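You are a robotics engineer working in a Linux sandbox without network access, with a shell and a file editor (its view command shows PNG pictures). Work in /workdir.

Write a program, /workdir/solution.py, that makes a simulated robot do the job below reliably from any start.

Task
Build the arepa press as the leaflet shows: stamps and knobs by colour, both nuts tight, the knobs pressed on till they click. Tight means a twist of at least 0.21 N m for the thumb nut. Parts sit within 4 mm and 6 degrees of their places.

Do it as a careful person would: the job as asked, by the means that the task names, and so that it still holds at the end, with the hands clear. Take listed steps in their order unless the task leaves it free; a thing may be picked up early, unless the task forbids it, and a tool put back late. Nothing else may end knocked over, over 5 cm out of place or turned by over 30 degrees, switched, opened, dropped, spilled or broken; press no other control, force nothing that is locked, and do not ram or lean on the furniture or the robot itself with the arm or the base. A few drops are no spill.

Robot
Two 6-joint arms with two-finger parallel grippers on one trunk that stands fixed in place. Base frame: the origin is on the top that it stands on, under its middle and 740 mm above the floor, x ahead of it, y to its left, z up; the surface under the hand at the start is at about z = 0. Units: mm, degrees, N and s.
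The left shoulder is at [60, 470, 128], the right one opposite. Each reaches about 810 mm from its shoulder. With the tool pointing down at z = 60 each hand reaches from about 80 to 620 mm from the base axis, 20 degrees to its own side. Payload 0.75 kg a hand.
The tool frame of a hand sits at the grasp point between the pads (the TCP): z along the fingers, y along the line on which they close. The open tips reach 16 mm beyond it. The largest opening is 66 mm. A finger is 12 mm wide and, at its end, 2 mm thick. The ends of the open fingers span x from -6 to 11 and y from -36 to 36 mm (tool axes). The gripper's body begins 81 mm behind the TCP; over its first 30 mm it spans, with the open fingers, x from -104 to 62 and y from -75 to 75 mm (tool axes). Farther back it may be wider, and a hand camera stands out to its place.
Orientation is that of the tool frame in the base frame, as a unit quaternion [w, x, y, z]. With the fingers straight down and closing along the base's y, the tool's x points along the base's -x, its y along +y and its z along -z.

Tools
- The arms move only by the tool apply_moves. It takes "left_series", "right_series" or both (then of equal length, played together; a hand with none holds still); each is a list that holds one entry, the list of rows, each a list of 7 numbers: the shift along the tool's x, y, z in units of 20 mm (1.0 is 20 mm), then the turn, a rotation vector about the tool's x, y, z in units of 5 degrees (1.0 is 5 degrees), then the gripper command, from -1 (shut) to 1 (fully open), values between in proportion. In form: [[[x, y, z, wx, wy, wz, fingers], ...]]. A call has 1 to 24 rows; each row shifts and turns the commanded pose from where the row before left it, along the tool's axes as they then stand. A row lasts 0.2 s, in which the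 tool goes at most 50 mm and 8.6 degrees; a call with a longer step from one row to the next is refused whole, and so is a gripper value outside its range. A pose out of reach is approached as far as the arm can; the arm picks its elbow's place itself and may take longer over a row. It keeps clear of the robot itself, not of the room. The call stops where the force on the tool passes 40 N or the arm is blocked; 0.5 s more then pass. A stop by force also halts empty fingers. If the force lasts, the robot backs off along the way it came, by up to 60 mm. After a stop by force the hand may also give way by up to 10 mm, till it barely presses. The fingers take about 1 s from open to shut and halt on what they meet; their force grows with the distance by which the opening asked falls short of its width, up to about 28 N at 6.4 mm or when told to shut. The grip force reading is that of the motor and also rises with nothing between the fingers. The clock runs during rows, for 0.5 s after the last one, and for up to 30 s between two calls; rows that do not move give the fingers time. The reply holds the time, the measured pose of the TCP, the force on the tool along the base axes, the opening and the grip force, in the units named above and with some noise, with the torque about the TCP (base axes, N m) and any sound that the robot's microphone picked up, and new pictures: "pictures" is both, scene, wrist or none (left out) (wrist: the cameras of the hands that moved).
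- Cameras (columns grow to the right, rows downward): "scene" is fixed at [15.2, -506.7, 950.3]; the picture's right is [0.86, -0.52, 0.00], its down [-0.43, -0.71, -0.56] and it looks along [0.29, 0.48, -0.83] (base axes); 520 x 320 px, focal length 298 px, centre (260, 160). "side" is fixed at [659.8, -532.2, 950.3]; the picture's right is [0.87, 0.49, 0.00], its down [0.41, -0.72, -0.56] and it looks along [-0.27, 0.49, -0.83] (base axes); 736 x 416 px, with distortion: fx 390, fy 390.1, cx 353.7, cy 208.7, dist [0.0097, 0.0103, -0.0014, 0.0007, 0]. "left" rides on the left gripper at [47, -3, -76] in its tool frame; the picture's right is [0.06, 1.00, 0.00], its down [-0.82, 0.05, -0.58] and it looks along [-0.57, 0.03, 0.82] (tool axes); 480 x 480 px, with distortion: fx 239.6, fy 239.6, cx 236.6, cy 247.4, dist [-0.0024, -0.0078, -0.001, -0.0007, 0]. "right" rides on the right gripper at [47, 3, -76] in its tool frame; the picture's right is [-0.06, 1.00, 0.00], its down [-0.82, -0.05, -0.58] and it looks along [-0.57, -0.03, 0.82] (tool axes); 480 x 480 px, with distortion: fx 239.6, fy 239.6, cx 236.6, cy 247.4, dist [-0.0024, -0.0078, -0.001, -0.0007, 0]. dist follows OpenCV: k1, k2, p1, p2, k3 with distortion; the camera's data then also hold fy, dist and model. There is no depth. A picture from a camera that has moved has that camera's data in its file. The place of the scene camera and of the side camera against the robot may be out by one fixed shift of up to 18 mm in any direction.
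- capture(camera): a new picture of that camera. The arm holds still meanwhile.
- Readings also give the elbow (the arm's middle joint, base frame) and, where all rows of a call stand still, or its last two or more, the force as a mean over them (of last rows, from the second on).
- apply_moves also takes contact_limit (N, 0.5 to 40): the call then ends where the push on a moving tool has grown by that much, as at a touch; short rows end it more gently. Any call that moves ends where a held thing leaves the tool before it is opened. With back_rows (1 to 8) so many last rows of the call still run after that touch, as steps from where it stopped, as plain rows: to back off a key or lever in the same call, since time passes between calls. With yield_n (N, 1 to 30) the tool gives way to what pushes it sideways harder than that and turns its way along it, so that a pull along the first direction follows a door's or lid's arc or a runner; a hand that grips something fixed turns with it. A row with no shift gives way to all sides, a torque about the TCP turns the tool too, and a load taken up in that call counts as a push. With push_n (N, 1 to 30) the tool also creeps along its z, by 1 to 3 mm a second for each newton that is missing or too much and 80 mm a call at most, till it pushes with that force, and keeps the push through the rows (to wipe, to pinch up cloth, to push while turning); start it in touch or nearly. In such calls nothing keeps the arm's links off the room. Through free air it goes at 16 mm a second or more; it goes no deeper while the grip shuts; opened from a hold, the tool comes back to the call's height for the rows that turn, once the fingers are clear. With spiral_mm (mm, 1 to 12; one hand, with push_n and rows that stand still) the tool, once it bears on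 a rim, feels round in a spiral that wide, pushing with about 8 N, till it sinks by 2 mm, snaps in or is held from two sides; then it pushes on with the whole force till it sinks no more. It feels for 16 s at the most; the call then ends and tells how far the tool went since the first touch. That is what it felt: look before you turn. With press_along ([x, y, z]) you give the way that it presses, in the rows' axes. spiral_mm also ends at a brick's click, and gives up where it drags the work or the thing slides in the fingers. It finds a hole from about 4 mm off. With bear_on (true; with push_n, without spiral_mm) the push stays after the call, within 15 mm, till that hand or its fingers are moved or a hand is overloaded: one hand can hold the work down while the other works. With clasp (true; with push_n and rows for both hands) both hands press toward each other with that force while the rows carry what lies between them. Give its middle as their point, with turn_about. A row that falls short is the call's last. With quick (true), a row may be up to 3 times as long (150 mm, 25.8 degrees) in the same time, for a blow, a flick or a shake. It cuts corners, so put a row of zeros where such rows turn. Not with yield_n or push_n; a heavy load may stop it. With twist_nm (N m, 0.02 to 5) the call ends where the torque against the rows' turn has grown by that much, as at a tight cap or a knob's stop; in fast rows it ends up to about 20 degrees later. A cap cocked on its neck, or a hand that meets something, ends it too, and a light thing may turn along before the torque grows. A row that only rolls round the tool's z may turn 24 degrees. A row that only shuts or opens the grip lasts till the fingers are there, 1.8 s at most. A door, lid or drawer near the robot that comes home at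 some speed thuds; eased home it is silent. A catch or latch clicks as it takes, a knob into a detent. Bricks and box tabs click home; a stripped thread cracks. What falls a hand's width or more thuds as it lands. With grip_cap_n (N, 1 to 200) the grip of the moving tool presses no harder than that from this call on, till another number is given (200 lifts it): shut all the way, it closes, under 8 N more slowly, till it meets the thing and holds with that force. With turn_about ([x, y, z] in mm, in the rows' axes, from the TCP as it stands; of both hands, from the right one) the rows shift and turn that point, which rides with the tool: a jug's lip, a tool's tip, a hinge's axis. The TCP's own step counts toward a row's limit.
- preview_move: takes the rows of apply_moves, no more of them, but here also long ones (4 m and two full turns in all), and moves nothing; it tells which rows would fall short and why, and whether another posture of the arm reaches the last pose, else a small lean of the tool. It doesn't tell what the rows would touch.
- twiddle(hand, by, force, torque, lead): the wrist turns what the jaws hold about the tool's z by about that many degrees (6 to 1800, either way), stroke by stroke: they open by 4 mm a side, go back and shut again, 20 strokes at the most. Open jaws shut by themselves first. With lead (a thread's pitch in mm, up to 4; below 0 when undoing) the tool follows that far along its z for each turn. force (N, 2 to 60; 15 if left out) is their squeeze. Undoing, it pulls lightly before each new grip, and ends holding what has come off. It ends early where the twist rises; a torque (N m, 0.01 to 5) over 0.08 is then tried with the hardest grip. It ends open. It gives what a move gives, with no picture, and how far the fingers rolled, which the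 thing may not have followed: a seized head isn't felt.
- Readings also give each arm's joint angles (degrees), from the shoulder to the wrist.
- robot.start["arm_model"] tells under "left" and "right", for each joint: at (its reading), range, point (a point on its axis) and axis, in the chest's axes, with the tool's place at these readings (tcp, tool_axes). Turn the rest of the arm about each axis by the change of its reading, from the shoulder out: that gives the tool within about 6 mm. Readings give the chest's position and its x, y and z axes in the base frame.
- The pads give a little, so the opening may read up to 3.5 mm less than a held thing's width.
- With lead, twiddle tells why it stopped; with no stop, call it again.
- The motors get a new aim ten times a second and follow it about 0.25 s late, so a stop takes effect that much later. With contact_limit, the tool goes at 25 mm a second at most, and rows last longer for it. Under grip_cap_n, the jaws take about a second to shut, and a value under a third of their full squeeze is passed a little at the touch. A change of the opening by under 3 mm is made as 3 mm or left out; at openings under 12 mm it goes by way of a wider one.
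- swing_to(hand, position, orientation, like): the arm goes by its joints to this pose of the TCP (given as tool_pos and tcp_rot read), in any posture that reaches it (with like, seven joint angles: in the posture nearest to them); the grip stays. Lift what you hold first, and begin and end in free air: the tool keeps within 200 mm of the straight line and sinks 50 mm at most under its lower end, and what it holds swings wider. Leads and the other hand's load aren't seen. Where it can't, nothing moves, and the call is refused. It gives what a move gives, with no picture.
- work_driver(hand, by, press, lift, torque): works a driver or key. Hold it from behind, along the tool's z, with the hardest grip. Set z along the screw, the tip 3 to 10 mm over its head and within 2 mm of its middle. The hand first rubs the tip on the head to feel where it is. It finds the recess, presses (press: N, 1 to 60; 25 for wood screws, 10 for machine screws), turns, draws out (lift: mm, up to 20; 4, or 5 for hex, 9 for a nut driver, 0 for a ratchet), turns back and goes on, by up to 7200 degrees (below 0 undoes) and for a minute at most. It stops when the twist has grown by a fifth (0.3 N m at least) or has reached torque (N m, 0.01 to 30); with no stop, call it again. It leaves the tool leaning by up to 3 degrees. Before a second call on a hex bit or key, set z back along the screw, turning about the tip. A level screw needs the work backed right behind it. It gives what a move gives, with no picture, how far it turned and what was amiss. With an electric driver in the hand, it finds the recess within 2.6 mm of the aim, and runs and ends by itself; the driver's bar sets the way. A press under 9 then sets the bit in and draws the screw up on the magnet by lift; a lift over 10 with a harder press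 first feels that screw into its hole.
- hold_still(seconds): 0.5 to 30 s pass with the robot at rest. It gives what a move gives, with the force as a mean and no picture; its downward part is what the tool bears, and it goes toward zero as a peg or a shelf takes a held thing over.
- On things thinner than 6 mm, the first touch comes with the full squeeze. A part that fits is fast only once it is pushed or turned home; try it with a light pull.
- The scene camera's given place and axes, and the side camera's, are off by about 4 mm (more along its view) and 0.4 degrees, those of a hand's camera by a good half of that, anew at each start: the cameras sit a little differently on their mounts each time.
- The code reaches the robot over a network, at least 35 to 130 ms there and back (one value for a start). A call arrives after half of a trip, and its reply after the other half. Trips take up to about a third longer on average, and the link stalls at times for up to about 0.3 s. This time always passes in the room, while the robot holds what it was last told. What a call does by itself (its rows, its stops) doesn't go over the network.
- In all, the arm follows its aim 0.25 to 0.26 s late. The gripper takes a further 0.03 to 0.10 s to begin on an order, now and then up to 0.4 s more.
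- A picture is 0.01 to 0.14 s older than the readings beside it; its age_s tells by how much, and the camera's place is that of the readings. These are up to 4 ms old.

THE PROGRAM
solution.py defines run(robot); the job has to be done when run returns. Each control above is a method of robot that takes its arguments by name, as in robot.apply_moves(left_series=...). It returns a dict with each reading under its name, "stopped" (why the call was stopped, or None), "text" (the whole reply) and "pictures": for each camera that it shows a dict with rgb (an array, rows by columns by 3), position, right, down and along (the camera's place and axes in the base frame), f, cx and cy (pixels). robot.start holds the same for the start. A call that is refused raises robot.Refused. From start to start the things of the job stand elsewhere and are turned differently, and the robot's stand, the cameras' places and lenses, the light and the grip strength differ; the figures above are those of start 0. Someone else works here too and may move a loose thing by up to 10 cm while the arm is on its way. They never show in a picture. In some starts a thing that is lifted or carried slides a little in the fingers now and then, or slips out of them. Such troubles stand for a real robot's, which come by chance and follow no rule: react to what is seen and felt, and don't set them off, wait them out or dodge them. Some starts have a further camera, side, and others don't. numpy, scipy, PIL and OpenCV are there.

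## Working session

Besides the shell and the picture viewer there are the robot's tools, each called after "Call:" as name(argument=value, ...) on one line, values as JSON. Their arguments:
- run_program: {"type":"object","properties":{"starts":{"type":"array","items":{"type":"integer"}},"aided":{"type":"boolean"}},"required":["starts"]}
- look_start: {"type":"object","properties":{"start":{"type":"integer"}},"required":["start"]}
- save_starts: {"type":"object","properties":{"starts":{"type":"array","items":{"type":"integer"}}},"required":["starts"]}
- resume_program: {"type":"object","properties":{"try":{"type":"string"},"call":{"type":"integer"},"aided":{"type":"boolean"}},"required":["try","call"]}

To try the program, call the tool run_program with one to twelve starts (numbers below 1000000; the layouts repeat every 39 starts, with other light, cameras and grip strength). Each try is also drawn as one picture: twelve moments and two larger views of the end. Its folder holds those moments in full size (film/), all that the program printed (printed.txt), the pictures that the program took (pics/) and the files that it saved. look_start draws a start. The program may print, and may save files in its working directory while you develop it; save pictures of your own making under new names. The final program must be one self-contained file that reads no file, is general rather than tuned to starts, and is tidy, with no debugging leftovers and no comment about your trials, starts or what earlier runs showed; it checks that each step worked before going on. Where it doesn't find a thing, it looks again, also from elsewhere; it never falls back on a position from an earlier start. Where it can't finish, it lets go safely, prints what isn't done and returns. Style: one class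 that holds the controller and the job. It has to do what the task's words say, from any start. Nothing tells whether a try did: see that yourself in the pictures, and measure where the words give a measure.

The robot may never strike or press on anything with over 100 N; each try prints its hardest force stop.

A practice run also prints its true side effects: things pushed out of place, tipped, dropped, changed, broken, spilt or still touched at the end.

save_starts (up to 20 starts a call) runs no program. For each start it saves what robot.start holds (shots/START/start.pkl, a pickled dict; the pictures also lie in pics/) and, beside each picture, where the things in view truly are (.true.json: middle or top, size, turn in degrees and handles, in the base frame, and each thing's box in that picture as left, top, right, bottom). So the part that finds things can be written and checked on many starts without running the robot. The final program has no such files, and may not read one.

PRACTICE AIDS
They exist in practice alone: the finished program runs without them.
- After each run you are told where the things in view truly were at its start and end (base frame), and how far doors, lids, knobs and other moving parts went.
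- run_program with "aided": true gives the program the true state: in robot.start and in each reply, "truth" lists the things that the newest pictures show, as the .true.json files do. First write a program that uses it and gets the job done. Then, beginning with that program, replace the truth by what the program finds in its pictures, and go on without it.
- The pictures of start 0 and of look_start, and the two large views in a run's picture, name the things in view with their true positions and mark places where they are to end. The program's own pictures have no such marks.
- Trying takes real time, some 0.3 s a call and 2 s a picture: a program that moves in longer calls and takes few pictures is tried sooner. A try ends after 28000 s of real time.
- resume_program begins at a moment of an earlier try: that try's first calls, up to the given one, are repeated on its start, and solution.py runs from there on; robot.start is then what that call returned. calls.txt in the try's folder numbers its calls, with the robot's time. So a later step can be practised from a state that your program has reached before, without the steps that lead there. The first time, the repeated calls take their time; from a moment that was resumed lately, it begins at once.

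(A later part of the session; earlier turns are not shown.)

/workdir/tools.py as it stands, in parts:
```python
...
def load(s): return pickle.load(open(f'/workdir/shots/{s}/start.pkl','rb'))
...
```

Call:
run_program(starts=[37,38,39,40,41,42,43,44,46,47,48,49], aided=true)

```text
start 37: the program ran to its end; ended at 2320 s after 973 calls; force stops 0; side effects: ap nut0 is still touched; ap nut1 is still touched; picture: runs/022_start37/film.png
truly, at the start (base frame, mm): arepa press bed middle [418.0, -20.0, 52.0], turned -90.0 degrees; mould ring middle [232.0, -333.0, 14.0], turned -28.0 degrees; yellow dough stamp middle [321.0, -480.0, 56.0], turned -62.0 degrees; mould ring middle [558.0, 266.0, 14.0], turned -153.0 degrees; red dough stamp middle [131.0, 279.0, 56.0], turned 16.0 degrees; mould ring middle [560.0, -428.0, 14.0], turned -104.0 degrees; green dough stamp middle [427.0, -372.0, 56.0], turned -108.0 degrees; mould ring middle [167.0, 178.0, 14.0], turned 33.0 degrees; blue dough stamp middle [322.0, 358.0, 56.0], turned -111.0 degrees; guide bridge middle [205.0, -19.0, 14.0], turned 138.0 degrees; spacer sleeve middle [524.0, 111.0, 28.0], turned 69.0 degrees; spacer sleeve middle [319.0, -295.0, 28.0], turned 84.0 degrees; yellow palm knob middle [402.0, 243.0, 15.0], turned -86.0 degrees; red palm knob middle [549.0, -299.0, 15.0], turned -65.0 degrees; green palm knob middle [482.0, 202.0, 15.0], turned 89.0 degrees; blue palm knob middle [474.0, -301.0, 15.0], turned 149.0 degrees
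truly, at the end (base frame, mm): arepa press bed middle [437.0, -48.0, 52.0], turned -96.0 degrees; mould ring middle [436.0, -83.0, 29.0], turned -20.0 degrees; yellow dough stamp middle [450.0, 60.0, 71.0], turned 21.0 degrees; mould ring middle [450.0, 60.0, 29.0], turned 180.0 degrees; red dough stamp middle [442.0, -11.0, 71.0], turned 135.0 degrees; mould ring middle [428.0, -155.0, 29.0], turned -55.0 degrees; green dough stamp middle [435.0, -83.0, 71.0], turned -80.0 degrees; mould ring middle [443.0, -12.0, 29.0], turned 44.0 degrees; blue dough stamp middle [428.0, -154.0, 71.0], turned -172.0 degrees; guide bridge middle [438.0, -48.0, 82.0], turned 84.0 degrees; spacer sleeve middle [455.0, 113.0, 48.0], turned 50.0 degrees; spacer sleeve middle [423.0, -209.0, 49.0], turned 116.0 degrees; yellow palm knob middle [402.0, 243.0, 15.0], turned -86.0 degrees; red palm knob middle [549.0, -299.0, 15.0], turned -65.0 degrees; green palm knob middle [482.0, 202.0, 15.0], turned 89.0 degrees; blue palm knob middle [474.0, -301.0, 15.0], turned 149.0 degrees
failed in step 11 RuntimeError('the nut could not be fitted')

start 38: the program ran to its end; ended at 1317 s after 638 calls; force stops 0; side effects: none; picture: runs/022_start38/film.png
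truly, at the start (base frame, mm): arepa press bed middle [403.0, -79.0, 52.0], turned -88.0 degrees; mould ring middle [209.0, -410.0, 14.0], turned -83.0 degrees; yellow dough stamp middle [344.0, -324.0, 56.0], turned 143.0 degrees; mould ring middle [169.0, 313.0, 14.0], turned 26.0 degrees; red dough stamp middle [217.0, 155.0, 56.0], turned 4.0 degrees; mould ring middle [204.0, -215.0, 14.0], turned 70.0 degrees; green dough stamp middle [315.0, -500.0, 56.0], turned -67.0 degrees; mould ring middle [204.0, -134.0, 14.0], turned -89.0 degrees; blue dough stamp middle [450.0, 172.0, 56.0], turned -113.0 degrees; guide bridge middle [291.0, -67.0, 18.0], turned -86.0 degrees; spacer sleeve middle [282.0, 251.0, 28.0], turned 177.0 degrees; spacer sleeve middle [465.0, -509.0, 28.0], turned -179.0 degrees; yellow palm knob middle [412.0, 256.0, 15.0], turned 166.0 degrees; red palm knob middle [523.0, -347.0, 15.0], turned -179.0 degrees; green palm knob middle [532.0, 123.0, 15.0], turned 87.0 degrees; blue palm knob middle [426.0, -368.0, 15.0], turned 2.0 degrees
truly, at the end (base frame, mm): arepa press bed middle [403.0, -79.0, 52.0], turned -88.0 degrees; mould ring middle [410.0, -186.0, 29.0], turned 129.0 degrees; yellow dough stamp middle [401.0, 31.0, 71.0], turned 168.0 degrees; mould ring middle [401.0, 30.0, 29.0], turned 29.0 degrees; red dough stamp middle [403.0, -42.0, 71.0], turned 13.0 degrees; mould ring middle [406.0, -115.0, 29.0], turned 72.0 degrees; green dough stamp middle [407.0, -115.0, 71.0], turned -14.0 degrees; mould ring middle [403.0, -42.0, 29.0], turned -105.0 degrees; blue dough stamp middle [410.0, -186.0, 71.0], turned 178.0 degrees; guide bridge middle [406.0, -78.0, 82.0], turned -88.0 degrees; spacer sleeve middle [399.0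, 83.0, 48.0], turned 157.0 degrees; spacer sleeve middle [413.0, -240.0, 48.0], turned -94.0 degrees; yellow palm knob middle [401.0, 31.0, 130.0], turned 142.0 degrees; red palm knob middle [403.0, -42.0, 130.0], turned -143.0 degrees; green palm knob middle [407.0, -115.0, 130.0], turned 19.0 degrees; blue palm knob middle [410.0, -186.0, 130.0], turned 25.0 degrees
all steps done

start 39: the program ran to its end; ended at 1453 s after 687 calls; force stops 0; side effects: none; picture: runs/022_start39/film.png
truly, at the start (base frame, mm): arepa press bed middle [387.0, 14.0, 52.0], turned -90.0 degrees; mould ring middle [194.0, -387.0, 14.0], turned 111.0 degrees; yellow dough stamp middle [322.0, -366.0, 56.0], turned -45.0 degrees; mould ring middle [150.0, 39.0, 14.0], turned -46.0 degrees; red dough stamp middle [308.0, 297.0, 56.0], turned 58.0 degrees; mould ring middle [445.0, -293.0, 14.0], turned 0.0 degrees; green dough stamp middle [327.0, -489.0, 56.0], turned 97.0 degrees; mould ring middle [233.0, 400.0, 14.0], turned 136.0 degrees; blue dough stamp middle [328.0, 387.0, 56.0], turned 92.0 degrees; guide bridge middle [286.0, -50.0, 18.0], turned -90.0 degrees; spacer sleeve middle [641.0, 242.0, 28.0], turned 8.0 degrees; spacer sleeve middle [575.0, -190.0, 28.0], turned -130.0 degrees; yellow palm knob middle [602.0, 321.0, 15.0], turned -96.0 degrees; red palm knob middle [496.0, -386.0, 15.0], turned 80.0 degrees; green palm knob middle [486.0, 279.0, 15.0], turned 55.0 degrees; blue palm knob middle [579.0, -280.0, 15.0], turned 172.0 degrees
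truly, at the end (base frame, mm): arepa press bed middle [387.0, 14.0, 52.0], turned -90.0 degrees; mould ring middle [389.0, -95.0, 29.0], turned -109.0 degrees; yellow dough stamp middle [390.0, 121.0, 71.0], turned 29.0 degrees; mould ring middle [390.0, 49.0, 29.0], turned -19.0 degrees; red dough stamp middle [390.0, 49.0, 71.0], turned 42.0 degrees; mould ring middle [389.0, -22.0, 29.0], turned 26.0 degrees; green dough stamp middle [390.0, -21.0, 71.0], turned 161.0 degrees; mould ring middle [389.0, 121.0, 29.0], turned 113.0 degrees; blue dough stamp middle [390.0, -94.0, 71.0], turned 9.0 degrees; guide bridge middle [390.0, 14.0, 82.0], turned -90.0 degrees; spacer sleeve middle [389.0, 175.0, 48.0], turned -13.0 degrees; spacer sleeve middle [390.0, -149.0, 48.0], turned -100.0 degrees; yellow palm knob middle [390.0, 121.0, 130.0], turned -127.0 degrees; red palm knob middle [390.0, 49.0, 130.0], turned 165.0 degrees; green palm knob middle [390.0, -21.0, 130.0], turned 22.0 degrees; blue palm knob middle [390.0, -94.0, 130.0], turned -160.0 degrees
all steps done

start 40: the program ran to its end; ended at 1469 s after 674 calls; force stops 0; side effects: none; picture: runs/022_start40/film.png
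truly, at the start (base frame, mm): arepa press bed middle [418.0, -20.0, 52.0], turned -90.0 degrees; mould ring middle [559.0, -152.0, 14.0], turned 22.0 degrees; yellow dough stamp middle [214.0, -396.0, 56.0], turned 93.0 degrees; mould ring middle [177.0, 205.0, 14.0], turned 3.0 degrees; red dough stamp middle [331.0, 326.0, 56.0], turned -118.0 degrees; mould ring middle [214.0, -310.0, 14.0], turned 74.0 degrees; green dough stamp middle [381.0, -319.0, 56.0], turned 171.0 degrees; mould ring middle [624.0, 319.0, 14.0], turned -79.0 degrees; blue dough stamp middle [518.0, 382.0, 56.0], turned 7.0 degrees; guide bridge middle [271.0, -42.0, 18.0], turned -108.0 degrees; spacer sleeve middle [554.0, 240.0, 28.0], turned -123.0 degrees; spacer sleeve middle [533.0, 38.0, 28.0], turned -171.0 degrees; yellow palm knob middle [438.0, 229.0, 15.0], turned 103.0 degrees; red palm knob middle [565.0, -318.0, 15.0], turned 81.0 degrees; green palm knob middle [500.0, 235.0, 15.0], turned -90.0 degrees; blue palm knob middle [481.0, -288.0, 15.0], turned 118.0 degrees
truly, at the end (base frame, mm): arepa press bed middle [418.0, -20.0, 52.0], turned -90.0 degrees; mould ring middle [419.0, -56.0, 29.0], turned 38.0 degrees; yellow dough stamp middle [419.0, 90.0, 71.0], turned -44.0 degrees; mould ring middle [419.0, 16.0, 29.0], turned 17.0 degrees; red dough stamp middle [419.0, 16.0, 71.0], turned -138.0 degrees; mould ring middle [419.0, -128.0, 29.0], turned 91.0 degrees; green dough stamp middle [419.0, -56.0, 71.0], turned -164.0 degrees; mould ring middle [419.0, 89.0, 29.0], turned -19.0 degrees; blue dough stamp middle [420.0, -127.0, 71.0], turned -88.0 degrees; guide bridge middle [420.0, -19.0, 82.0], turned -90.0 degrees; spacer sleeve middle [420.0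, 143.0, 48.0], turned -157.0 degrees; spacer sleeve middle [420.0, -182.0, 48.0], turned 170.0 degrees; yellow palm knob middle [419.0, 90.0, 130.0], turned 102.0 degrees; red palm knob middle [419.0, 16.0, 130.0], turned 115.0 degrees; green palm knob middle [419.0, -56.0, 130.0], turned -162.0 degrees; blue palm knob middle [420.0, -127.0, 130.0], turned 138.0 degrees
all steps done

start 41: the program ran to its end; ended at 4409 s after 2537 calls; force stops 0; side effects: none; picture: runs/022_start41/film.png
truly, at the start (base frame, mm): arepa press bed middle [412.0, -93.0, 52.0], turned -99.0 degrees; mould ring middle [567.0, -342.0, 14.0], turned 143.0 degrees; yellow dough stamp middle [355.0, -520.0, 56.0], turned 87.0 degrees; mould ring middle [209.0, 81.0, 14.0], turned -112.0 degrees; red dough stamp middle [232.0, 269.0, 56.0], turned -81.0 degrees; mould ring middle [359.0, -387.0, 14.0], turned 3.0 degrees; green dough stamp middle [438.0, -535.0, 56.0], turned -149.0 degrees; mould ring middle [311.0, 145.0, 14.0], turned 84.0 degrees; blue dough stamp middle [405.0, 237.0, 56.0], turned 77.0 degrees; guide bridge middle [277.0, -228.0, 18.0], turned -89.0 degrees; spacer sleeve middle [500.0, 281.0, 28.0], turned 71.0 degrees; spacer sleeve middle [578.0, -418.0, 28.0], turned -105.0 degrees; yellow palm knob middle [466.0, 343.0, 15.0], turned 16.0 degrees; red palm knob middle [498.0, -457.0, 15.0], turned -120.0 degrees; green palm knob middle [540.0, 210.0, 15.0], turned -30.0 degrees; blue palm knob middle [431.0, -333.0, 15.0], turned 27.0 degrees
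truly, at the end (base frame, mm): arepa press bed middle [412.0, -93.0, 52.0], turned -99.0 degrees; mould ring middle [408.0, -129.0, 29.0], turned -142.0 degrees; yellow dough stamp middle [431.0, 14.0, 71.0], turned 153.0 degrees; mould ring middle [419.0, -58.0, 29.0], turned -140.0 degrees; red dough stamp middle [419.0, -58.0, 71.0], turned -127.0 degrees; mould ring middle [397.0, -199.0, 29.0], turned 27.0 degrees; green dough stamp middle [408.0, -129.0, 71.0], turned -94.0 degrees; mould ring middle [431.0, 14.0, 29.0], turned 64.0 degrees; blue dough stamp middle [397.0, -199.0, 71.0], turned -31.0 degrees; guide bridge middle [413.0, -94.0, 82.0], turned -99.0 degrees; spacer sleeve middle [439.0, 67.0, 49.0], turned 34.0 degrees; spacer sleeve middle [389.0, -253.0, 49.0], turned -48.0 degrees; yellow palm knob middle [466.0, 343.0, 15.0], turned 16.0 degrees; red palm knob middle [498.0, -457.0, 15.0], turned -120.0 degrees; green palm knob middle [540.0, 210.0, 15.0], turned -30.0 degrees; blue palm knob middle [431.0, -333.0, 15.0], turned 27.0 degrees
failed in step 11 RuntimeError('the nut could not be fitted')

start 42: the program ran to its end; ended at 2677 s after 1413 calls; force stops 3, the hardest at 41 N; side effects: none; picture: runs/022_start42/film.png
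truly, at the start (base frame, mm): arepa press bed middle [305.0, -90.0, 52.0], turned -89.0 degrees; mould ring middle [295.0, -426.0, 14.0], turned -179.0 degrees; yellow dough stamp middle [211.0, -521.0, 56.0], turned 144.0 degrees; mould ring middle [6.0, 153.0, 14.0], turned 4.0 degrees; red dough stamp middle [186.0, 168.0, 56.0], turned 70.0 degrees; mould ring middle [515.0, -402.0, 14.0], turned 31.0 degrees; green dough stamp middle [330.0, -567.0, 56.0], turned 79.0 degrees; mould ring middle [407.0, 99.0, 14.0], turned -179.0 degrees; blue dough stamp middle [362.0, 261.0, 56.0], turned 73.0 degrees; guide bridge middle [95.0, -108.0, 17.0], turned -86.0 degrees; spacer sleeve middle [255.0, 217.0, 28.0], turned 98.0 degrees; spacer sleeve middle [431.0, -156.0, 28.0], turned 93.0 degrees; yellow palm knob middle [556.0, 187.0, 15.0], turned 98.0 degrees; red palm knob middle [410.0, -370.0, 15.0], turned -58.0 degrees; green palm knob middle [344.0, 182.0, 15.0], turned 39.0 degrees; blue palm knob middle [223.0, -325.0, 15.0], turned -64.0 degrees
truly, at the end (base frame, mm): arepa press bed middle [305.0, -89.0, 52.0], turned -89.0 degrees; mould ring middle [309.0, -197.0, 29.0], turned -150.0 degrees; yellow dough stamp middle [306.0, 20.0, 71.0], turned 76.0 degrees; mould ring middle [306.0, 20.0, 29.0], turned -37.0 degrees; red dough stamp middle [306.0, -52.0, 71.0], turned 71.0 degrees; mould ring middle [308.0, -125.0, 29.0], turned 77.0 degrees; green dough stamp middle [308.0, -125.0, 71.0], turned 158.0 degrees; mould ring middle [307.0, -53.0, 29.0], turned 148.0 degrees; blue dough stamp middle [310.0, -197.0, 71.0], turned 1.0 degrees; guide bridge middle [307.0, -88.0, 82.0], turned -89.0 degrees; spacer sleeve middle [305.0, 74.0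, 48.0], turned 79.0 degrees; spacer sleeve middle [309.0, -251.0, 48.0], turned 127.0 degrees; yellow palm knob middle [306.0, 20.0, 130.0], turned 96.0 degrees; red palm knob middle [306.0, -52.0, 130.0], turned -17.0 degrees; green palm knob middle [308.0, -125.0, 130.0], turned -24.0 degrees; blue palm knob middle [310.0, -197.0, 130.0], turned -103.0 degrees
all steps done

start 43: the program ran to its end; ended at 3439 s after 2046 calls; force stops 1, the hardest at 40 N; side effects: none; picture: runs/022_start43/film.png
truly, at the start (base frame, mm): arepa press bed middle [418.0, -120.0, 52.0], turned -90.0 degrees; mould ring middle [331.0, -559.0, 14.0], turned 178.0 degrees; yellow dough stamp middle [205.0, -412.0, 56.0], turned -1.0 degrees; mould ring middle [310.0, 38.0, 14.0], turned -105.0 degrees; red dough stamp middle [389.0, 313.0, 56.0], turned -49.0 degrees; mould ring middle [312.0, -269.0, 14.0], turned -23.0 degrees; green dough stamp middle [359.0, -447.0, 56.0], turned -4.0 degrees; mould ring middle [537.0, 29.0, 14.0], turned -32.0 degrees; blue dough stamp middle [353.0, 206.0, 56.0], turned 88.0 degrees; guide bridge middle [150.0, 22.0, 6.0], turned 109.0 degrees; spacer sleeve middle [631.0, 139.0, 28.0], turned -10.0 degrees; spacer sleeve middle [177.0, -196.0, 28.0], turned 113.0 degrees; yellow palm knob middle [474.0, 111.0, 15.0], turned -14.0 degrees; red palm knob middle [440.0, -451.0, 15.0], turned -28.0 degrees; green palm knob middle [560.0, 137.0, 15.0], turned 18.0 degrees; blue palm knob middle [629.0, -410.0, 15.0], turned -158.0 degrees
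truly, at the end (base frame, mm): arepa press bed middle [418.0, -120.0, 52.0], turned -90.0 degrees; mould ring middle [419.0, -227.0, 29.0], turned -116.0 degrees; yellow dough stamp middle [420.0, -12.0, 71.0], turned -120.0 degrees; mould ring middle [421.0, -12.0, 29.0], turned -101.0 degrees; red dough stamp middle [420.0, -84.0, 71.0], turned -110.0 degrees; mould ring middle [420.0, -157.0, 29.0], turned -2.0 degrees; green dough stamp middle [420.0, -157.0, 71.0], turned 30.0 degrees; mould ring middle [421.0, -84.0, 29.0], turned -21.0 degrees; blue dough stamp middle [419.0, -227.0, 71.0], turned 31.0 degrees; guide bridge middle [420.0, -120.0, 82.0], turned 90.0 degrees; spacer sleeve middle [420.0, 43.0, 49.0], turned -30.0 degrees; spacer sleeve middle [420.0, -282.0, 49.0], turned 119.0 degrees; yellow palm knob middle [474.0, 111.0, 15.0], turned -14.0 degrees; red palm knob middle [440.0, -451.0, 15.0], turned -28.0 degrees; green palm knob middle [560.0, 137.0, 15.0], turned 18.0 degrees; blue palm knob middle [629.0, -410.0, 15.0], turned -158.0 degrees
failed in step 11 RuntimeError('the nut could not be fitted')

start 44: the program ran to its end; ended at 4094 s after 2363 calls; force stops 0; side effects: none; picture: runs/022_start44/film.png
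truly, at the start (base frame, mm): arepa press bed middle [424.0, -95.0, 52.0], turned -93.0 degrees; mould ring middle [672.0, -392.0, 14.0], turned -11.0 degrees; yellow dough stamp middle [189.0, -395.0, 56.0], turned 156.0 degrees; mould ring middle [405.0, 174.0, 14.0], turned -122.0 degrees; red dough stamp middle [311.0, 177.0, 56.0], turned -56.0 degrees; mould ring middle [313.0, -353.0, 14.0], turned 59.0 degrees; green dough stamp middle [449.0, -530.0, 56.0], turned -57.0 degrees; mould ring middle [182.0, 149.0, 14.0], turned 176.0 degrees; blue dough stamp middle [381.0, 282.0, 56.0], turned -98.0 degrees; guide bridge middle [212.0, -78.0, 6.0], turned -79.0 degrees; spacer sleeve middle [485.0, 303.0, 28.0], turned 30.0 degrees; spacer sleeve middle [301.0, -509.0, 28.0], turned -91.0 degrees; yellow palm knob middle [531.0, 234.0, 15.0], turned -159.0 degrees; red palm knob middle [547.0, -372.0, 15.0], turned 177.0 degrees; green palm knob middle [545.0, 87.0, 15.0], turned -27.0 degrees; blue palm knob middle [303.0, -258.0, 15.0], turned 11.0 degrees
truly, at the end (base frame, mm): arepa press bed middle [424.0, -95.0, 52.0], turned -92.0 degrees; mould ring middle [422.0, -202.0, 29.0], turned -69.0 degrees; yellow dough stamp middle [431.0, 13.0, 71.0], turned 35.0 degrees; mould ring middle [431.0, 13.0, 29.0], turned -51.0 degrees; red dough stamp middle [428.0, -59.0, 71.0], turned -86.0 degrees; mould ring middle [425.0, -132.0, 29.0], turned 92.0 degrees; green dough stamp middle [425.0, -131.0, 71.0], turned -4.0 degrees; mould ring middle [428.0, -59.0, 29.0], turned 148.0 degrees; blue dough stamp middle [422.0, -202.0, 71.0], turned -159.0 degrees; guide bridge middle [426.0, -95.0, 82.0], turned -92.0 degrees; spacer sleeve middle [432.0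, 67.0, 49.0], turned 5.0 degrees; spacer sleeve middle [419.0, -257.0, 49.0], turned -4.0 degrees; yellow palm knob middle [531.0, 234.0, 15.0], turned -159.0 degrees; red palm knob middle [547.0, -372.0, 15.0], turned 177.0 degrees; green palm knob middle [545.0, 87.0, 15.0], turned -27.0 degrees; blue palm knob middle [303.0, -258.0, 15.0], turned 11.0 degrees
failed in step 11 RuntimeError('the nut could not be fitted')

start 46: the program ran to its end; ended at 1433 s after 679 calls; force stops 0; side effects: none; picture: runs/022_start46/film.png
truly, at the start (base frame, mm): arepa press bed middle [407.0, -25.0, 52.0], turned -87.0 degrees; mould ring middle [169.0, -241.0, 14.0], turned -2.0 degrees; yellow dough stamp middle [206.0, -465.0, 56.0], turned 179.0 degrees; mould ring middle [154.0, -14.0, 14.0], turned -45.0 degrees; red dough stamp middle [279.0, 297.0, 56.0], turned -118.0 degrees; mould ring middle [446.0, -334.0, 14.0], turned 15.0 degrees; green dough stamp middle [388.0, -480.0, 56.0], turned 10.0 degrees; mould ring middle [268.0, 157.0, 14.0], turned -60.0 degrees; blue dough stamp middle [396.0, 227.0, 56.0], turned 83.0 degrees; guide bridge middle [272.0, -109.0, 18.0], turned -86.0 degrees; spacer sleeve middle [369.0, 284.0, 28.0], turned 99.0 degrees; spacer sleeve middle [593.0, -174.0, 28.0], turned -70.0 degrees; yellow palm knob middle [573.0, 281.0, 15.0], turned -69.0 degrees; red palm knob middle [505.0, -504.0, 15.0], turned -149.0 degrees; green palm knob middle [523.0, 46.0, 15.0], turned 3.0 degrees; blue palm knob middle [531.0, -241.0, 15.0], turned 91.0 degrees
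truly, at the end (base frame, mm): arepa press bed middle [407.0, -25.0, 52.0], turned -87.0 degrees; mould ring middle [410.0, -60.0, 29.0], turned -19.0 degrees; yellow dough stamp middle [402.0, 84.0, 71.0], turned 82.0 degrees; mould ring middle [407.0, 10.0, 29.0], turned -19.0 degrees; red dough stamp middle [407.0, 11.0, 71.0], turned -130.0 degrees; mould ring middle [416.0, -132.0, 29.0], turned 53.0 degrees; green dough stamp middle [411.0, -60.0, 71.0], turned 66.0 degrees; mould ring middle [403.0, 83.0, 29.0], turned -53.0 degrees; blue dough stamp middle [416.0, -132.0, 71.0], turned -12.0 degrees; guide bridge middle [409.0, -24.0, 82.0], turned -87.0 degrees; spacer sleeve middle [400.0, 137.0, 48.0], turned 56.0 degrees; spacer sleeve middle [418.0, -187.0, 48.0], turned -46.0 degrees; yellow palm knob middle [402.0, 84.0, 130.0], turned 97.0 degrees; red palm knob middle [407.0, 11.0, 130.0], turned -92.0 degrees; green palm knob middle [524.0, 51.0, 15.0], turned 8.0 degrees; blue palm knob middle [531.0, -241.0, 15.0], turned 91.0 degrees
failed in step 15 TypeError("'NoneType' object is not subscriptable")

start 47: the program ran to its end; ended at 3053 s after 1345 calls; force stops 0; side effects: none; picture: runs/022_start47/film.png
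truly, at the start (base frame, mm): arepa press bed middle [398.0, -138.0, 52.0], turned -90.0 degrees; mould ring middle [473.0, -575.0, 14.0], turned -117.0 degrees; yellow dough stamp middle [185.0, -388.0, 56.0], turned -5.0 degrees; mould ring middle [358.0, 306.0, 14.0], turned 41.0 degrees; red dough stamp middle [227.0, 257.0, 56.0], turned 21.0 degrees; mould ring middle [209.0, -289.0, 14.0], turned 132.0 degrees; green dough stamp middle [378.0, -400.0, 56.0], turned 64.0 degrees; mould ring middle [476.0, 336.0, 14.0], turned -13.0 degrees; blue dough stamp middle [299.0, 91.0, 56.0], turned -171.0 degrees; guide bridge middle [195.0, 10.0, 6.0], turned -88.0 degrees; spacer sleeve middle [499.0, 4.0, 28.0], turned 51.0 degrees; spacer sleeve middle [536.0, -293.0, 28.0], turned -177.0 degrees; yellow palm knob middle [571.0, 216.0, 15.0], turned -174.0 degrees; red palm knob middle [453.0, -366.0, 15.0], turned 32.0 degrees; green palm knob middle [450.0, 161.0, 15.0], turned -5.0 degrees; blue palm knob middle [543.0, -358.0, 15.0], turned -82.0 degrees
truly, at the end (base frame, mm): arepa press bed middle [398.0, -138.0, 52.0], turned -90.0 degrees; mould ring middle [473.0, -575.0, 14.0], turned -117.0 degrees; yellow dough stamp middle [185.0, -388.0, 56.0], turned -5.0 degrees; mould ring middle [400.0, -30.0, 29.0], turned -4.0 degrees; red dough stamp middle [227.0, 257.0, 56.0], turned 21.0 degrees; mould ring middle [399.0, -102.0, 29.0], turned 143.0 degrees; green dough stamp middle [378.0, -400.0, 56.0], turned 64.0 degrees; mould ring middle [401.0, -173.0, 29.0], turned -66.0 degrees; blue dough stamp middle [299.0, 91.0, 56.0], turned -171.0 degrees; guide bridge middle [195.0, 10.0, 6.0], turned -88.0 degrees; spacer sleeve middle [499.0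, 4.0, 28.0], turned 51.0 degrees; spacer sleeve middle [536.0, -293.0, 28.0], turned -177.0 degrees; yellow palm knob middle [571.0, 216.0, 15.0], turned -174.0 degrees; red palm knob middle [453.0, -366.0, 15.0], turned 32.0 degrees; green palm knob middle [450.0, 161.0, 15.0], turned -5.0 degrees; blue palm knob middle [543.0, -358.0, 15.0], turned -82.0 degrees
failed in step 3 RuntimeError('the ring could not be fitted')

start 48: the program ran to its end; ended at 1464 s after 681 calls; force stops 0; side effects: none; picture: runs/022_start48/film.png
truly, at the start (base frame, mm): arepa press bed middle [394.0, -98.0, 52.0], turned -89.0 degrees; mould ring middle [279.0, -351.0, 14.0], turned 59.0 degrees; yellow dough stamp middle [291.0, -489.0, 56.0], turned 55.0 degrees; mould ring middle [246.0, 111.0, 14.0], turned 81.0 degrees; red dough stamp middle [384.0, 197.0, 56.0], turned 106.0 degrees; mould ring middle [469.0, -333.0, 14.0], turned -101.0 degrees; green dough stamp middle [378.0, -541.0, 56.0], turned -36.0 degrees; mould ring middle [105.0, 126.0, 14.0], turned -180.0 degrees; blue dough stamp middle [472.0, 294.0, 56.0], turned 119.0 degrees; guide bridge middle [209.0, -115.0, 14.0], turned -120.0 degrees; spacer sleeve middle [524.0, 26.0, 28.0], turned -152.0 degrees; spacer sleeve middle [570.0, -146.0, 28.0], turned -73.0 degrees; yellow palm knob middle [464.0, 151.0, 15.0], turned 7.0 degrees; red palm knob middle [529.0, -500.0, 15.0], turned -154.0 degrees; green palm knob middle [565.0, 88.0, 15.0], turned 80.0 degrees; blue palm knob middle [548.0, -342.0, 15.0], turned -139.0 degrees
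truly, at the end (base frame, mm): arepa press bed middle [394.0, -98.0, 52.0], turned -89.0 degrees; mould ring middle [399.0, -206.0, 29.0], turned 87.0 degrees; yellow dough stamp middle [394.0, 11.0, 71.0], turned 83.0 degrees; mould ring middle [396.0, -63.0, 29.0], turned 61.0 degrees; red dough stamp middle [396.0, -62.0, 71.0], turned 81.0 degrees; mould ring middle [397.0, -134.0, 29.0], turned -73.0 degrees; green dough stamp middle [397.0, -134.0, 71.0], turned 24.0 degrees; mould ring middle [395.0, 10.0, 29.0], turned 112.0 degrees; blue dough stamp middle [399.0, -206.0, 71.0], turned -2.0 degrees; guide bridge middle [397.0, -98.0, 82.0], turned -89.0 degrees; spacer sleeve middle [394.0, 64.0, 48.0], turned -162.0 degrees; spacer sleeve middle [400.0, -260.0, 48.0], turned -62.0 degrees; yellow palm knob middle [394.0, 11.0, 130.0], turned -1.0 degrees; red palm knob middle [396.0, -62.0, 130.0], turned -100.0 degrees; green palm knob middle [397.0, -134.0, 130.0], turned 14.0 degrees; blue palm knob middle [399.0, -206.0, 130.0], turned -100.0 degrees
all steps done

start 49: the program ran to its end; ended at 1044 s after 439 calls; force stops 1, the hardest at 40 N; side effects: none; picture: runs/022_start49/film.png
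truly, at the start (base frame, mm): arepa press bed middle [463.0, -33.0, 52.0], turned -91.0 degrees; mould ring middle [592.0, -302.0, 14.0], turned -23.0 degrees; yellow dough stamp middle [171.0, -360.0, 56.0], turned -160.0 degrees; mould ring middle [268.0, 237.0, 14.0], turned -41.0 degrees; red dough stamp middle [284.0, 349.0, 56.0], turned -117.0 degrees; mould ring middle [552.0, -457.0, 14.0], turned -87.0 degrees; green dough stamp middle [324.0, -339.0, 56.0], turned -144.0 degrees; mould ring middle [484.0, 414.0, 14.0], turned -171.0 degrees; blue dough stamp middle [377.0, 237.0, 56.0], turned -59.0 degrees; guide bridge middle [255.0, -7.0, 14.0], turned -54.0 degrees; spacer sleeve middle [527.0, 228.0, 28.0], turned -13.0 degrees; spacer sleeve middle [255.0, -301.0, 28.0], turned -171.0 degrees; yellow palm knob middle [448.0, 346.0, 15.0], turned -2.0 degrees; red palm knob middle [353.0, -267.0, 15.0], turned -168.0 degrees; green palm knob middle [553.0, 319.0, 15.0], turned -153.0 degrees; blue palm knob middle [438.0, -278.0, 15.0], turned -28.0 degrees
truly, at the end (base frame, mm): arepa press bed middle [463.0, -33.0, 52.0], turned -91.0 degrees; mould ring middle [464.0, -69.0, 29.0], turned 10.0 degrees; yellow dough stamp middle [466.0, 75.0, 71.0], turned 122.0 degrees; mould ring middle [465.0, 3.0, 29.0], turned -38.0 degrees; red dough stamp middle [464.0, 3.0, 71.0], turned -129.0 degrees; mould ring middle [463.0, -141.0, 29.0], turned -33.0 degrees; green dough stamp middle [463.0, -69.0, 71.0], turned -126.0 degrees; mould ring middle [466.0, 74.0, 29.0], turned -149.0 degrees; blue dough stamp middle [463.0, -141.0, 71.0], turned -129.0 degrees; guide bridge middle [464.0, -33.0, 82.0], turned -91.0 degrees; spacer sleeve middle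 [468.0, 129.0, 49.0], turned -33.0 degrees; spacer sleeve middle [462.0, -195.0, 49.0], turned -123.0 degrees; yellow palm knob middle [448.0, 346.0, 15.0], turned -2.0 degrees; red palm knob middle [353.0, -267.0, 15.0], turned -168.0 degrees; green palm knob middle [553.0, 319.0, 15.0], turned -153.0 degrees; blue palm knob middle [438.0, -278.0, 15.0], turned -28.0 degrees
failed in step 11 RuntimeError('the nut could not be fitted')
```

```bash
cd /workdir && for s in 41 43 44 49 37; do echo == $s; W=130 ./nt 022_start$s 11 12 close_in | head -34 | tr '\n' ';'; echo; done; tail -12 runs/022_start46/notes.txt | cut -c1-160
```

```text
== 41
 475 STATE 11 t 995.6 real 1096; 475 PLAN nut None -162.0 [ 559.9 -157.8 0. ] 0 right 10 5.9 False; 477 refind [0.3 1.1 0.2] 35 1.0; 479 refind [-0.7 -0.1 1.1] 55 0.96; 484 gripped 30.0 33.4; 488 hold 79 0.91 [-0.4 -0. -1.2 0.1 3.3 -0. ]; 492 PLAN nut None -162.0 [196.5 9.3 0. ] 0 left 10 0.5 True; 497 refind [-1. -1.9 -0.1] 33 1.0; 499 refind [0.2 1.2 1.3] 56 0.98; 504 gripped 27.8 32.7; 507 bed 127 0.97 [-0.2 0.3 0.7 0.1 -0. 0. ]; 507 hold 74 0.85 [-0.2 -0. 1. 0.1 -2. -0. ]; 511 lined [ -0.3 -0. 106.8]; 512 sunk [-0.2 0.3 95. ] [-4.6, 5.0, 0.3]; 518 nut 96 0.76 [-162.6 0.2 96.1]; 520 nut 98 0.93 [-162.1 -0.4 96.7]; 520 stroke miss [-1.2 -0.3 13.1]; 525 stroke lined [ 0.3 -0.7 16.5]; 526 stroke 0.0 0.0 False; 529 nut 93 0.94 [-162. -0.3 97.2]; 529 stroke miss [ 0.7 -0.6 20.2]; 534 stroke lined [ 0.6 -0.6 14.3]; 535 stroke 0.0 0.0 False; 538 nut 97 0.86 [-161.7 -0.1 97.6]; 538 stroke miss [ 0.1 0.6 13.1]; 543 stroke lined [ 0.7 -0.3 18.3]; 544 stroke 0.0 0.0 False; 547 nut 93 0.85 [-161.7 0. 98. ]; 547 stroke miss [ 0.5 -0.3 21.4]; 551 stroke lined [ 0.6 -1.1 16.1]; 552 stroke 0.0 0.0 False; 555 nut 94 0.86 [-161.5 -0.3 98. ]; 555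 stroke miss [ 1.8 -0.5 17.8]; 562 stroke lined [-1. 0.3 13. ];
== 43
 346 STATE 11 t 718.4 real 785; 346 PLAN nut None -162.0 [541.7 -64.6 0. ] 0 right 28 9.5 False; 348 refind [-0.7 0.3 0.2] 34 1.0; 350 refind [-0.4 0.3 -0.1] 56 0.95; 353 gripped 29.1 33.1; 357 hold 76 0.86 [-1.7 -0.1 0.6 -0. 1.5 0. ]; 361 PLAN nut None -162.0 [195.7 80.5 0. ] 0 left 10 0.6 True; 365 refind [ 0.6 -2.1 -0.1] 34 1.0; 367 refind [0. 0. 0.1] 56 0.0; 376 inspect nut None [268.5 38. 18. ] 3 203 0.86 [271.9 34. 0. ] 0.0; 376 PLAN nut None -162.0 [271.9 34. 0. ] 0 left 10 0.6 True; 378 refind [-0.7 -0.5 -0. ] 34 1.0; 381 refind [-0.5 1.5 -0.3] 55 0.93; 384 gripped 29.7 33.0; 388 bed 98 0.99 [ 0.7 0. 0.3 -0.1 -0.1 0.1]; 388 hold 78 0.81 [-0.3 -0.3 0.6 0.2 -0.9 -0. ]; 389 lined [ -0. 0.5 109.4]; 390 sunk [-0.9 0.8 95.9] [-10.1, 11.1, 0.4]; 396 nut 98 0.72 [-163.1 1.4 95.7]; 398 nut 100 0.88 [-163.4 -0.5 96.1]; 398 stroke miss [-2.4 -2.5 12.2]; 403 stroke lined [ 0.8 -0.1 15.5]; 404 stroke 0.0 0.0 False; 407 nut 96 0.86 [-163.1 -0.3 96.4]; 407 stroke miss [-0. 0.1 19.7]; 411 stroke lined [ 0.1 0.4 19.2]; 412 stroke 0.0 0.0 False; 415 nut 96 0.91 [-163. -0.4 96.7]; 415 stroke miss [ 0.7 -0.1 19.1]; 419 stroke lined [ 0.2 -0. 12.6]; 420 stroke 0.0 0.0 False; 423 nut 100 0.89 [-163.1 -0.4 96.8]; 423 stroke miss [-0.2 0.4 12.8]; 428 stroke lined [ 0.1 0.2 20.2];
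== 44
 356 STATE 11 t 764.2 real 842; 356 PLAN nut None -162.0 [ 560.5 -135.2 0. ] 0 right 20 6.2 False; 358 refind [-0.3 0.6 0.2] 34 1.0; 360 refind [-0. -0.6 0.7] 57 0.95; 363 gripped 29.9 32.4; 367 hold 77 0.78 [-0.6 -0.2 -0.2 0. 2. -0. ]; 371 PLAN nut None -162.0 [264.7 9. 0. ] 0 left 10 0.5 True; 376 refind [ 0.6 -0. -0.2] 33 1.0; 378 refind [-0.1 0.6 0.6] 54 0.93; 381 gripped 29.5 32.6; 384 bed 123 0.98 [ 0.1 -0.1 0.2 -0. -0. 0.1]; 384 hold 71 0.77 [-3.4 0. 1.8 0. 2.1 -0. ]; 385 lined [ 0.1 0.3 108.7]; 386 sunk [-0.4 0. 95.7] [-7.6, 9.2, -0.5]; 392 nut 96 0.74 [-161.7 0.6 95.9]; 394 nut 97 0.88 [-162.6 -0.7 96.4]; 394 stroke miss [-1.2 0.1 12.7]; 399 stroke lined [ 0.1 -0.4 15.2]; 400 stroke 0.0 0.0 False; 403 nut 95 0.87 [-162. -0.6 96.7]; 403 stroke miss [-0.1 0.5 16.1]; 407 stroke lined [ 1.3 0.2 14.8]; 408 stroke 0.0 0.0 False; 411 nut 95 0.88 [-162.2 -0.6 97.1]; 411 stroke miss [ 1. 0.4 13.4]; 415 stroke lined [ 1.4 0.5 15.5]; 416 stroke 0.0 0.0 False; 419 nut 95 0.88 [-162. -0.2 97.3]; 419 stroke miss [ 1.1 0.7 15.3]; 423 stroke lined [ 0.2 -0.3 15.5]; 424 stroke 0.0 0.0 False; 427 nut 95 0.84 [-162. -0.5 97.5]; 427 stroke miss [-0. -0.2 15.2]; 432 stroke lined [ 0.8 0.1 13.4];
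== 49
 336 STATE 11 t 755.1 real 906; 347 inspect nut None [556.4 97.7 18. ] 3 196 0.95 [560. 94.2 0. ] 0.0; 357 inspect nut None [556. -86.6 18. ] 3 194 0.94 [559.9 -83.7 0. ] 0.0; 368 inspect nut None [556.1 97.7 18. ] 3 199 0.91 [560.1 94.2 0. ] 0.0; 378 inspect nut None [556.5 -86. 18. ] 3 195 0.95 [559.8 -83.6 0. ] 0.0; 389 inspect nut None [556.1 97.9 18. ] 3 202 0.94 [559.8 94.4 0. ] 0.0; 399 inspect nut None [556.3 -86.5 18. ] 3 197 0.94 [559.9 -83.7 0. ] 0.0; 409 inspect nut None [556.3 97.4 18. ] 3 196 0.94 [559.6 94.5 0. ] 0.0; 419 inspect nut None [556.2 -86.4 18. ] 3 194 0.91 [559.7 -83.8 0. ] 0.0; 430 inspect nut None [556.1 97.8 18. ] 3 201 0.96 [559.9 94. 0. ] 0.0; 439 inspect nut None [556.3 -86.4 18. ] 3 194 0.93 [559.9 -83.7 0. ] 0.0;Traceback (most recent call last):; File "solution.py", line 1933, in run; if STEP not in SKIP: b.fit_part(*STEPS[STEP]); ~~~~~~~~~~^^^^^^^^^^^^^^; File "solution.py", line 1876, in fit_part; raise RuntimeError(f"the {kind} could not be fitted");RuntimeError: the nut could not be fitted;
== 37
 384 STATE 11 t 787.5 real 942; 384 PLAN nut None -162.0 [537.4 8.5 0. ] 0 left 35 9.5 True; 388 refind [-0.4 -0.1 0. ] 32 0.97; 390 refind [-0.1 0.1 0.4] 51 0.76; 395 gripped 28.1 31.5; 398 bed 165 0.93 [ 0.1 0.5 -0. -0.1 0. -0.1]; 398 hold 41 0.76 [-0.9 0. 1.1 -0.2 1.1 0. ]; 401 lined [ -0. -0.1 108.6]; 402 sunk [ 0. 0.6 95.5] [-1.2, 0.9, 2.0]; 408 nut 95 0.81 [-162.8 0. 95.9]; 410 nut 96 0.84 [-162.1 -0.2 96.3]; 410 stroke miss [-0.6 -0.6 15.2]; 413 stroke lined [-0.4 0.9 1.8]; 416 stroke 330.87 30.0 False; 419 nut 106 0.75 [-161.5 0. 95.6]; 419 stroke miss [-0.2 0.8 -3. ]; 422 stroke lined [ 0. -0.1 -0.1]; 425 stroke 330.85 28.1 False; 428 nut 107 0.77 [-161.4 -0.1 94.6]; 428 stroke miss [ 0.6 0.3 -4.6]; 432 stroke lined [0.3 0.5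 0.7]; 435 stroke 330.49 28.1 False; 438 nut 105 0.77 [-161.4 0.1 93.6]; 438 stroke miss [ 0.6 0.7 -2.1]; 443 stroke lined [ 0.1 -0.2 1.7]; 446 stroke 330.85 30.0 False; 449 nut 107 0.72 [-161.4 0.3 92.8]; 449 stroke miss [ 0.2 0. -5. ]; 453 stroke lined [-1.5 1.1 -2.6]; 456 stroke 330.51 28.1 False; 459 nut 108 0.72 [-161.2 0.1 91.4]; 459 stroke miss [ 0.1 0.7 -5.4]; 463 stroke lined [-0.1 0. -2.3]; 466 stroke 330.11 28.1 False;
    up, down = climb(arm, self.joints(hand), points), climb(arm, goal, points)[::-1]
                                                      ~~~~~^^^^^^^^^^^^^^^^^^^
  File "solution.py", line 980, in climb
    world = carry(true_pose(arm, path[-1]), points)
                  ~~~~~~~~~^^^^^^^^^^^^^^^
  File "solution.py", line 160, in true_pose
    return pose(error[6:9]) @ forward(arm, a + joint_error(error, a)) @ tool_error(error)
                                               ~~~~~~~~~~~^^^^^^^^^^
  File "solution.py", line 149, in joint_error
    upper, fore = cos(a[1]), cos(a[1] + a[2])
                      ~^^^
TypeError: 'NoneType' object is not subscriptable
```

```bash
cd /workdir && cat > lg <<'E'
#!/usr/bin/env python
import pickle,sys,numpy as np
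st,L=pickle.load(open(f'/workdir/runs/{sys.argv[1]}/log.pkl','rb')); off=int(sys.argv[4]) if len(sys.argv)>4 else 0
for n in range(int(sys.argv[2]),int(sys.argv[3])+1):
    k,a,o=L[n-1-off]; h='left' if 'left_series' in a else 'right'; R=np.array(a[h+'_series'][0]); s=R.sum(0)
    f=lambda v,d=0:' '.join(f'{x:.{d}f}' for x in v)
    print(n,h[0],len(R),'d',f(s[:3]*20),f(s[3:6]*5),'|p',f(o[h+'_tool_pos'],1),'|F',f(o[h+'_contact_force']),'|o',round(o[h+'_opening']),'|j',f(np.array(o[h+'_joint angles'])[[0,1,3,4,5,6]]),*[f'{x}={y}' for x,y in a.items() if 'series' not in x and x not in('pictures','press_along')],'STOP' if o['stopped'] else '')
E
chmod +x lg; ./lg 022_start41 511 535; grep -E "^ +5(2[0-9]|3[0-5]) line_up" runs/022_start41/notes.txt | sed 's/  */ /g'
```

```text
511 l 9 d 1 1 -0 -0 0 0 |p 436.7 61.1 129.1 |F -8 8 -1 |o 28 |j 48 36 57 -2 78 -2 
512 l 8 d 2 -2 15 0 2 0 |p 437.2 60.7 117.2 |F -5 5 0 |o 28 |j 48 36 57 -2 78 -2 
513 l 2 d -2 0 -11 0 -2 0 |p 437.2 60.7 117.3 |F 2 0 0 |o 28 |j 48 36 57 -2 78 -2 
514 l 2 d 0 0 0 0 0 0 |p 436.8 60.3 117.3 |F -0 1 -1 |o 48 |j 48 36 57 -2 78 -2 
515 l 2 d -2 0 -19 0 -0 -0 |p 435.3 61.8 130.8 |F -7 8 -7 |o 48 |j 48 36 55 -2 81 -2 
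516 l 3 d -0 -0 14 0 9 -0 |p 436.3 60.9 129.6 |F -18 18 -6 |o 48 |j 48 44 40 -1 94 -3 
517 l 2 d 0 0 0 0 0 -0 |p 436.3 60.9 129.6 |F -17 18 -6 |o 48 |j 48 44 40 -1 94 -3 
518 l 1 d 0 0 0 0 0 0 |p 436.3 60.9 129.6 |F -17 18 -6 |o 48 |j 48 44 40 -1 94 -3 
519 l 9 d 0 0 0 0 0 -168 |p 436.4 60.1 128.7 |F -17 19 -6 |o 48 |j 48 45 39 -1 95 166 
520 l 1 d 0 0 0 0 0 0 |p 436.5 60.0 128.8 |F -17 19 -6 |o 48 |j 48 45 39 -1 95 166 
521 l 2 d -0 1 -0 -1 -0 0 |p 435.9 60.2 128.8 |F -19 19 -6 |o 48 |j 48 45 38 -1 96 166 
522 l 8 d 0 -3 -14 2 4 -0 |p 439.4 60.6 123.4 |F 8 -7 -2 |o 48 |j 48 43 44 -1 90 166 
523 l 8 d -0 2 -9 0 1 -0 |p 436.1 60.8 131.3 |F -3 2 -7 |o 48 |j 48 42 44 -1 91 166 
524 l 8 d 0 -0 -1 0 0 -0 |p 437.4 59.8 131.8 |F 11 -13 0 |o 48 |j 48 42 43 -1 91 166 
525 l 8 d -0 2 15 -1 -2 -0 |p 437.8 59.9 132.4 |F -12 14 -6 |o 48 |j 48 42 43 -1 91 166 
526 l 2 d 0 0 0 0 0 0 |p 437.4 59.5 135.3 |F -12 14 -5 |o 0 |j 48 42 43 -1 91 165 
527 l 2 d 0 0 0 0 0 0 |p 438.3 59.6 137.5 |F 3 -4 4 |o 44 |j 48 42 42 -1 91 166 
528 l 2 d 0 0 0 0 0 -0 |p 438.3 59.8 136.6 |F 5 -7 5 |o 44 |j 48 42 43 -1 91 166 
529 l 1 d 0 0 0 0 0 0 |p 438.3 59.8 136.6 |F 7 -7 5 |o 44 |j 48 42 43 -1 91 166 
530 l 2 d 1 -2 -6 0 0 0 |p 438.3 59.8 136.6 |F -5 6 -1 |o 44 |j 48 42 43 -1 91 166 
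531 l 8 d -1 0 -1 0 0 -0 |p 438.5 59.5 128.0 |F 10 -12 2 |o 44 |j 48 43 42 -1 91 165 
532 l 8 d -1 1 -5 0 1 -0 |p 437.4 61.1 127.1 |F 3 -5 -4 |o 44 |j 48 42 44 -1 90 166 
533 l 8 d 0 0 -3 0 0 -0 |p 437.7 59.3 131.4 |F 19 -21 4 |o 44 |j 48 42 44 -1 90 166 
534 l 8 d -0 2 14 -1 -1 -0 |p 438.2 59.9 130.7 |F 9 -10 4 |o 44 |j 48 42 44 -1 90 166 
535 l 2 d 0 0 0 0 0 0 |p 438.1 60.9 130.5 |F -8 11 -5 |o 0 |j 48 42 44 -1 90 166 
 522 line_up [1.7 0.3 0. ] [ 0.1 1.1 -0.1 0.2 -0.1 0.2]
 523 line_up [-1.7 0.4 0. ] [-0. 0.1 0. -0.2 0.4 0. ]
 524 line_up [-0.4 -0.6 0. ] [ 0. 0.4 -0.5 -0.2 0.4 0.2]
 531 line_up [ 0.7 -0.7 0. ] [ 0. 1.1 -1.1 -0. 0.7 0.3]
 532 line_up [-0.5 1. 0. ] [ 0. 0.4 0.5 0.1 -0.2 0. ]
 533 line_up [-0.1 -0.9 0. ] [-0. -0. 0.5 -0.1 -0.6 -0.1]
```

```bash
cd /workdir && W=110 ./ln 022_start37 466 640 close_in | grep -v -e "stroke miss" | tr '\n' ';'; echo; echo; grep -n -e STATE -e TROUBLE -e '!!' runs/022_start42/notes.txt | sed 's/  */ /g' | cut -d: -f2- | cut -c1-110 | grep -v -e "now the meas" -e "heard: snap" | awk '{k=$0; gsub(/[0-9.]+/,"",k); if(k!=p)print; p=k}' | tail -32
```

```text
 466 stroke 330.11 28.1 False; 469 nut 105 0.74 [-161.4 0.2 90.3]; 473 stroke lined [ 0.1 -0. -2.2]; !! 476 stopped in row 14 (left hand): the held thing left the tool; 476 stroke 328.78 0.0 False; 479 nut 101 0.03 [-162.8 -0.2 89.1]; 479 TROUBLE the nut was lost from sight; 482 nut 97 0.0 [-162. 0. 89.1]; 485 nut 87 0.06 [-161.9 -1.2 89.1]; 488 nut 86 0.01 [-160.6 0.8 89.1]; 491 nut 87 0.0 [-162. 0. 89.1]; 503 inspect nut None [468.9 139.8 18. ] 3; 510 inspect nut None [467.5 96.3 18. ] 3; 523 inspect nut None [506.4 175.8 18. ] 3; 557 inspect nut None [497.2 71.4 18. ] 3; 564 inspect nut None [524.7 145.8 18. ] 3; 593 inspect nut None [ 107.3 -378.8 18. ] 0; 600 inspect nut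 None [ 437.7 -211.3 18. ] 3; 600 inspect nut None [ 61.3 -364.8 18. ] 0; 600 PLAN nut None -162.0 [573.3 -75.3 0. ] 0 right 28 7.4 False; 602 refind [0.2 0.5 0.1] 32 1.0; 604 refind [ 0.2 0.3 -0.5] 54 0.96; 611 gripped 29.2 31.2; 615 hold 72 0.89 [-1.5 -0.2 0.7 0.1 1. -0. ]; 619 PLAN nut None -162.0 [195.9 80.8 0. ] 0 left 0 0.0 True; 623 refind [ 0.3 -2.1 -0.1] 33 1.0; 625 refind [-0.3 0.6 0.6] 55 0.87; 628 gripped 30.0 31.1; 631 bed 102 0.0 [ 1. 0.1 -0. 0. -0.1 0.1]; 633 bed 147 0.17 [ 1. -0.3 1.1 0. -0.2 -0.2]; 633 BED MOVED [ 19.5 -14.7 0.6] -5.46; 635 bed 101 0.74 [ 0. -1.9 -1.5 0. -0. -0.1]; 635 hold 78 0.67 [ 1.5 -0.3 -1.5 0. -1. 0. ]; 636 lined [ 0.3 -0.1 110.9]; 637 sunk [ 0.5 0.6 109.3] [0.7, -0.7, 15.4]; !! 638 the left tool went since the first touch: [7.6, -1.4, -4.0]; !! 639 stopped in row 1 (left hand): the force on the tool changed by as much as was asked; the commanded pos; 639 spiral [ 1. 8.5 105.4] [9.1, -8.9, 7.5];

 344 TROUBLE the bed was not found
 395 STATE 11 t 843.8 real 928
 !! 427 apply_moves stopped in row 13 (right hand): the held thing left the tool; the commanded pose is now th
 !! 509 apply_moves stopped in row 3 (right hand): the held thing left the tool; the commanded pose is now the
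 617 TROUBLE the nut would not screw on
 !! 644 apply_moves stopped in row 4 (right hand): the held thing left the tool; the commanded pose is now the
 !! 721 apply_moves stopped in row 10 (right hand): the force on the tool passed its limit at 41 N (the readin
 !! 749 apply_moves stopped in row 6 (right hand): the held thing left the tool; the commanded pose is now the
 828 TROUBLE the nut would not screw on
 !! 855 apply_moves stopped in row 16 (right hand): the held thing left the tool; the commanded pose is now th
 !! 874 apply_moves stopped in row 4 (right hand): the held thing left the tool; the commanded pose is now the
 !! 921 apply_moves stopped in row 17 (right hand): the force on the tool passed its limit at 40 N (the readin
 !! 935 apply_moves stopped in row 2 (right hand): the held thing left the tool; the commanded pose is now the
 !! 1018 apply_moves stopped in row 5 (right hand): the held thing left the tool; the commanded pose is now th
 1054 TROUBLE the nut would not screw on
 !! 1065 apply_moves stopped in row 4 (right hand): the held thing left the tool; the commanded pose is now th
 !! 1117 apply_moves stopped in row 14 (right hand): the held thing left the tool; the commanded pose is now t
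 !! 1167 apply_moves stopped in row 4 (right hand): the held thing left the tool; the commanded pose is now th
 !! 1177 apply_moves stopped in row 11 (right hand): the held thing left the tool; the commanded pose is now t
 !! 1194 apply_moves stopped in row 3 (right hand): the torque grew by the amount asked; the commanded pose is
 1203 STATE 12 t 2236.4 real 2353
 !! 1219 apply_moves the right tool went since the first touch: [0.5, 2.0, -8.8] stopped in row 2 (right hand)
 !! 1293 apply_moves stopped in row 24 (right hand): the torque grew by the amount asked; the commanded pose i
 1301 STATE 13 t 2452.7 real 2726
 !! 1323 apply_moves stopped in row 2 (left hand): the force on the tool changed by as much as was asked; the 
 1329 STATE 14 t 2506.0 real 2795
 !! 1348 apply_moves stopped in row 2 (right hand): the force on the tool changed by as much as was asked; the
 1352 STATE 15 t 2549.4 real 2849
 !! 1386 apply_moves stopped in row 3 (right hand): the force on the tool changed by as much as was asked; the
 1390 STATE 16 t 2631.5 real 2939
 !! 1406 apply_moves stopped in row 3 (right hand): the force on the tool changed by as much as was asked; the
 1412 STATE 17 t 2673.2 real 2992
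```

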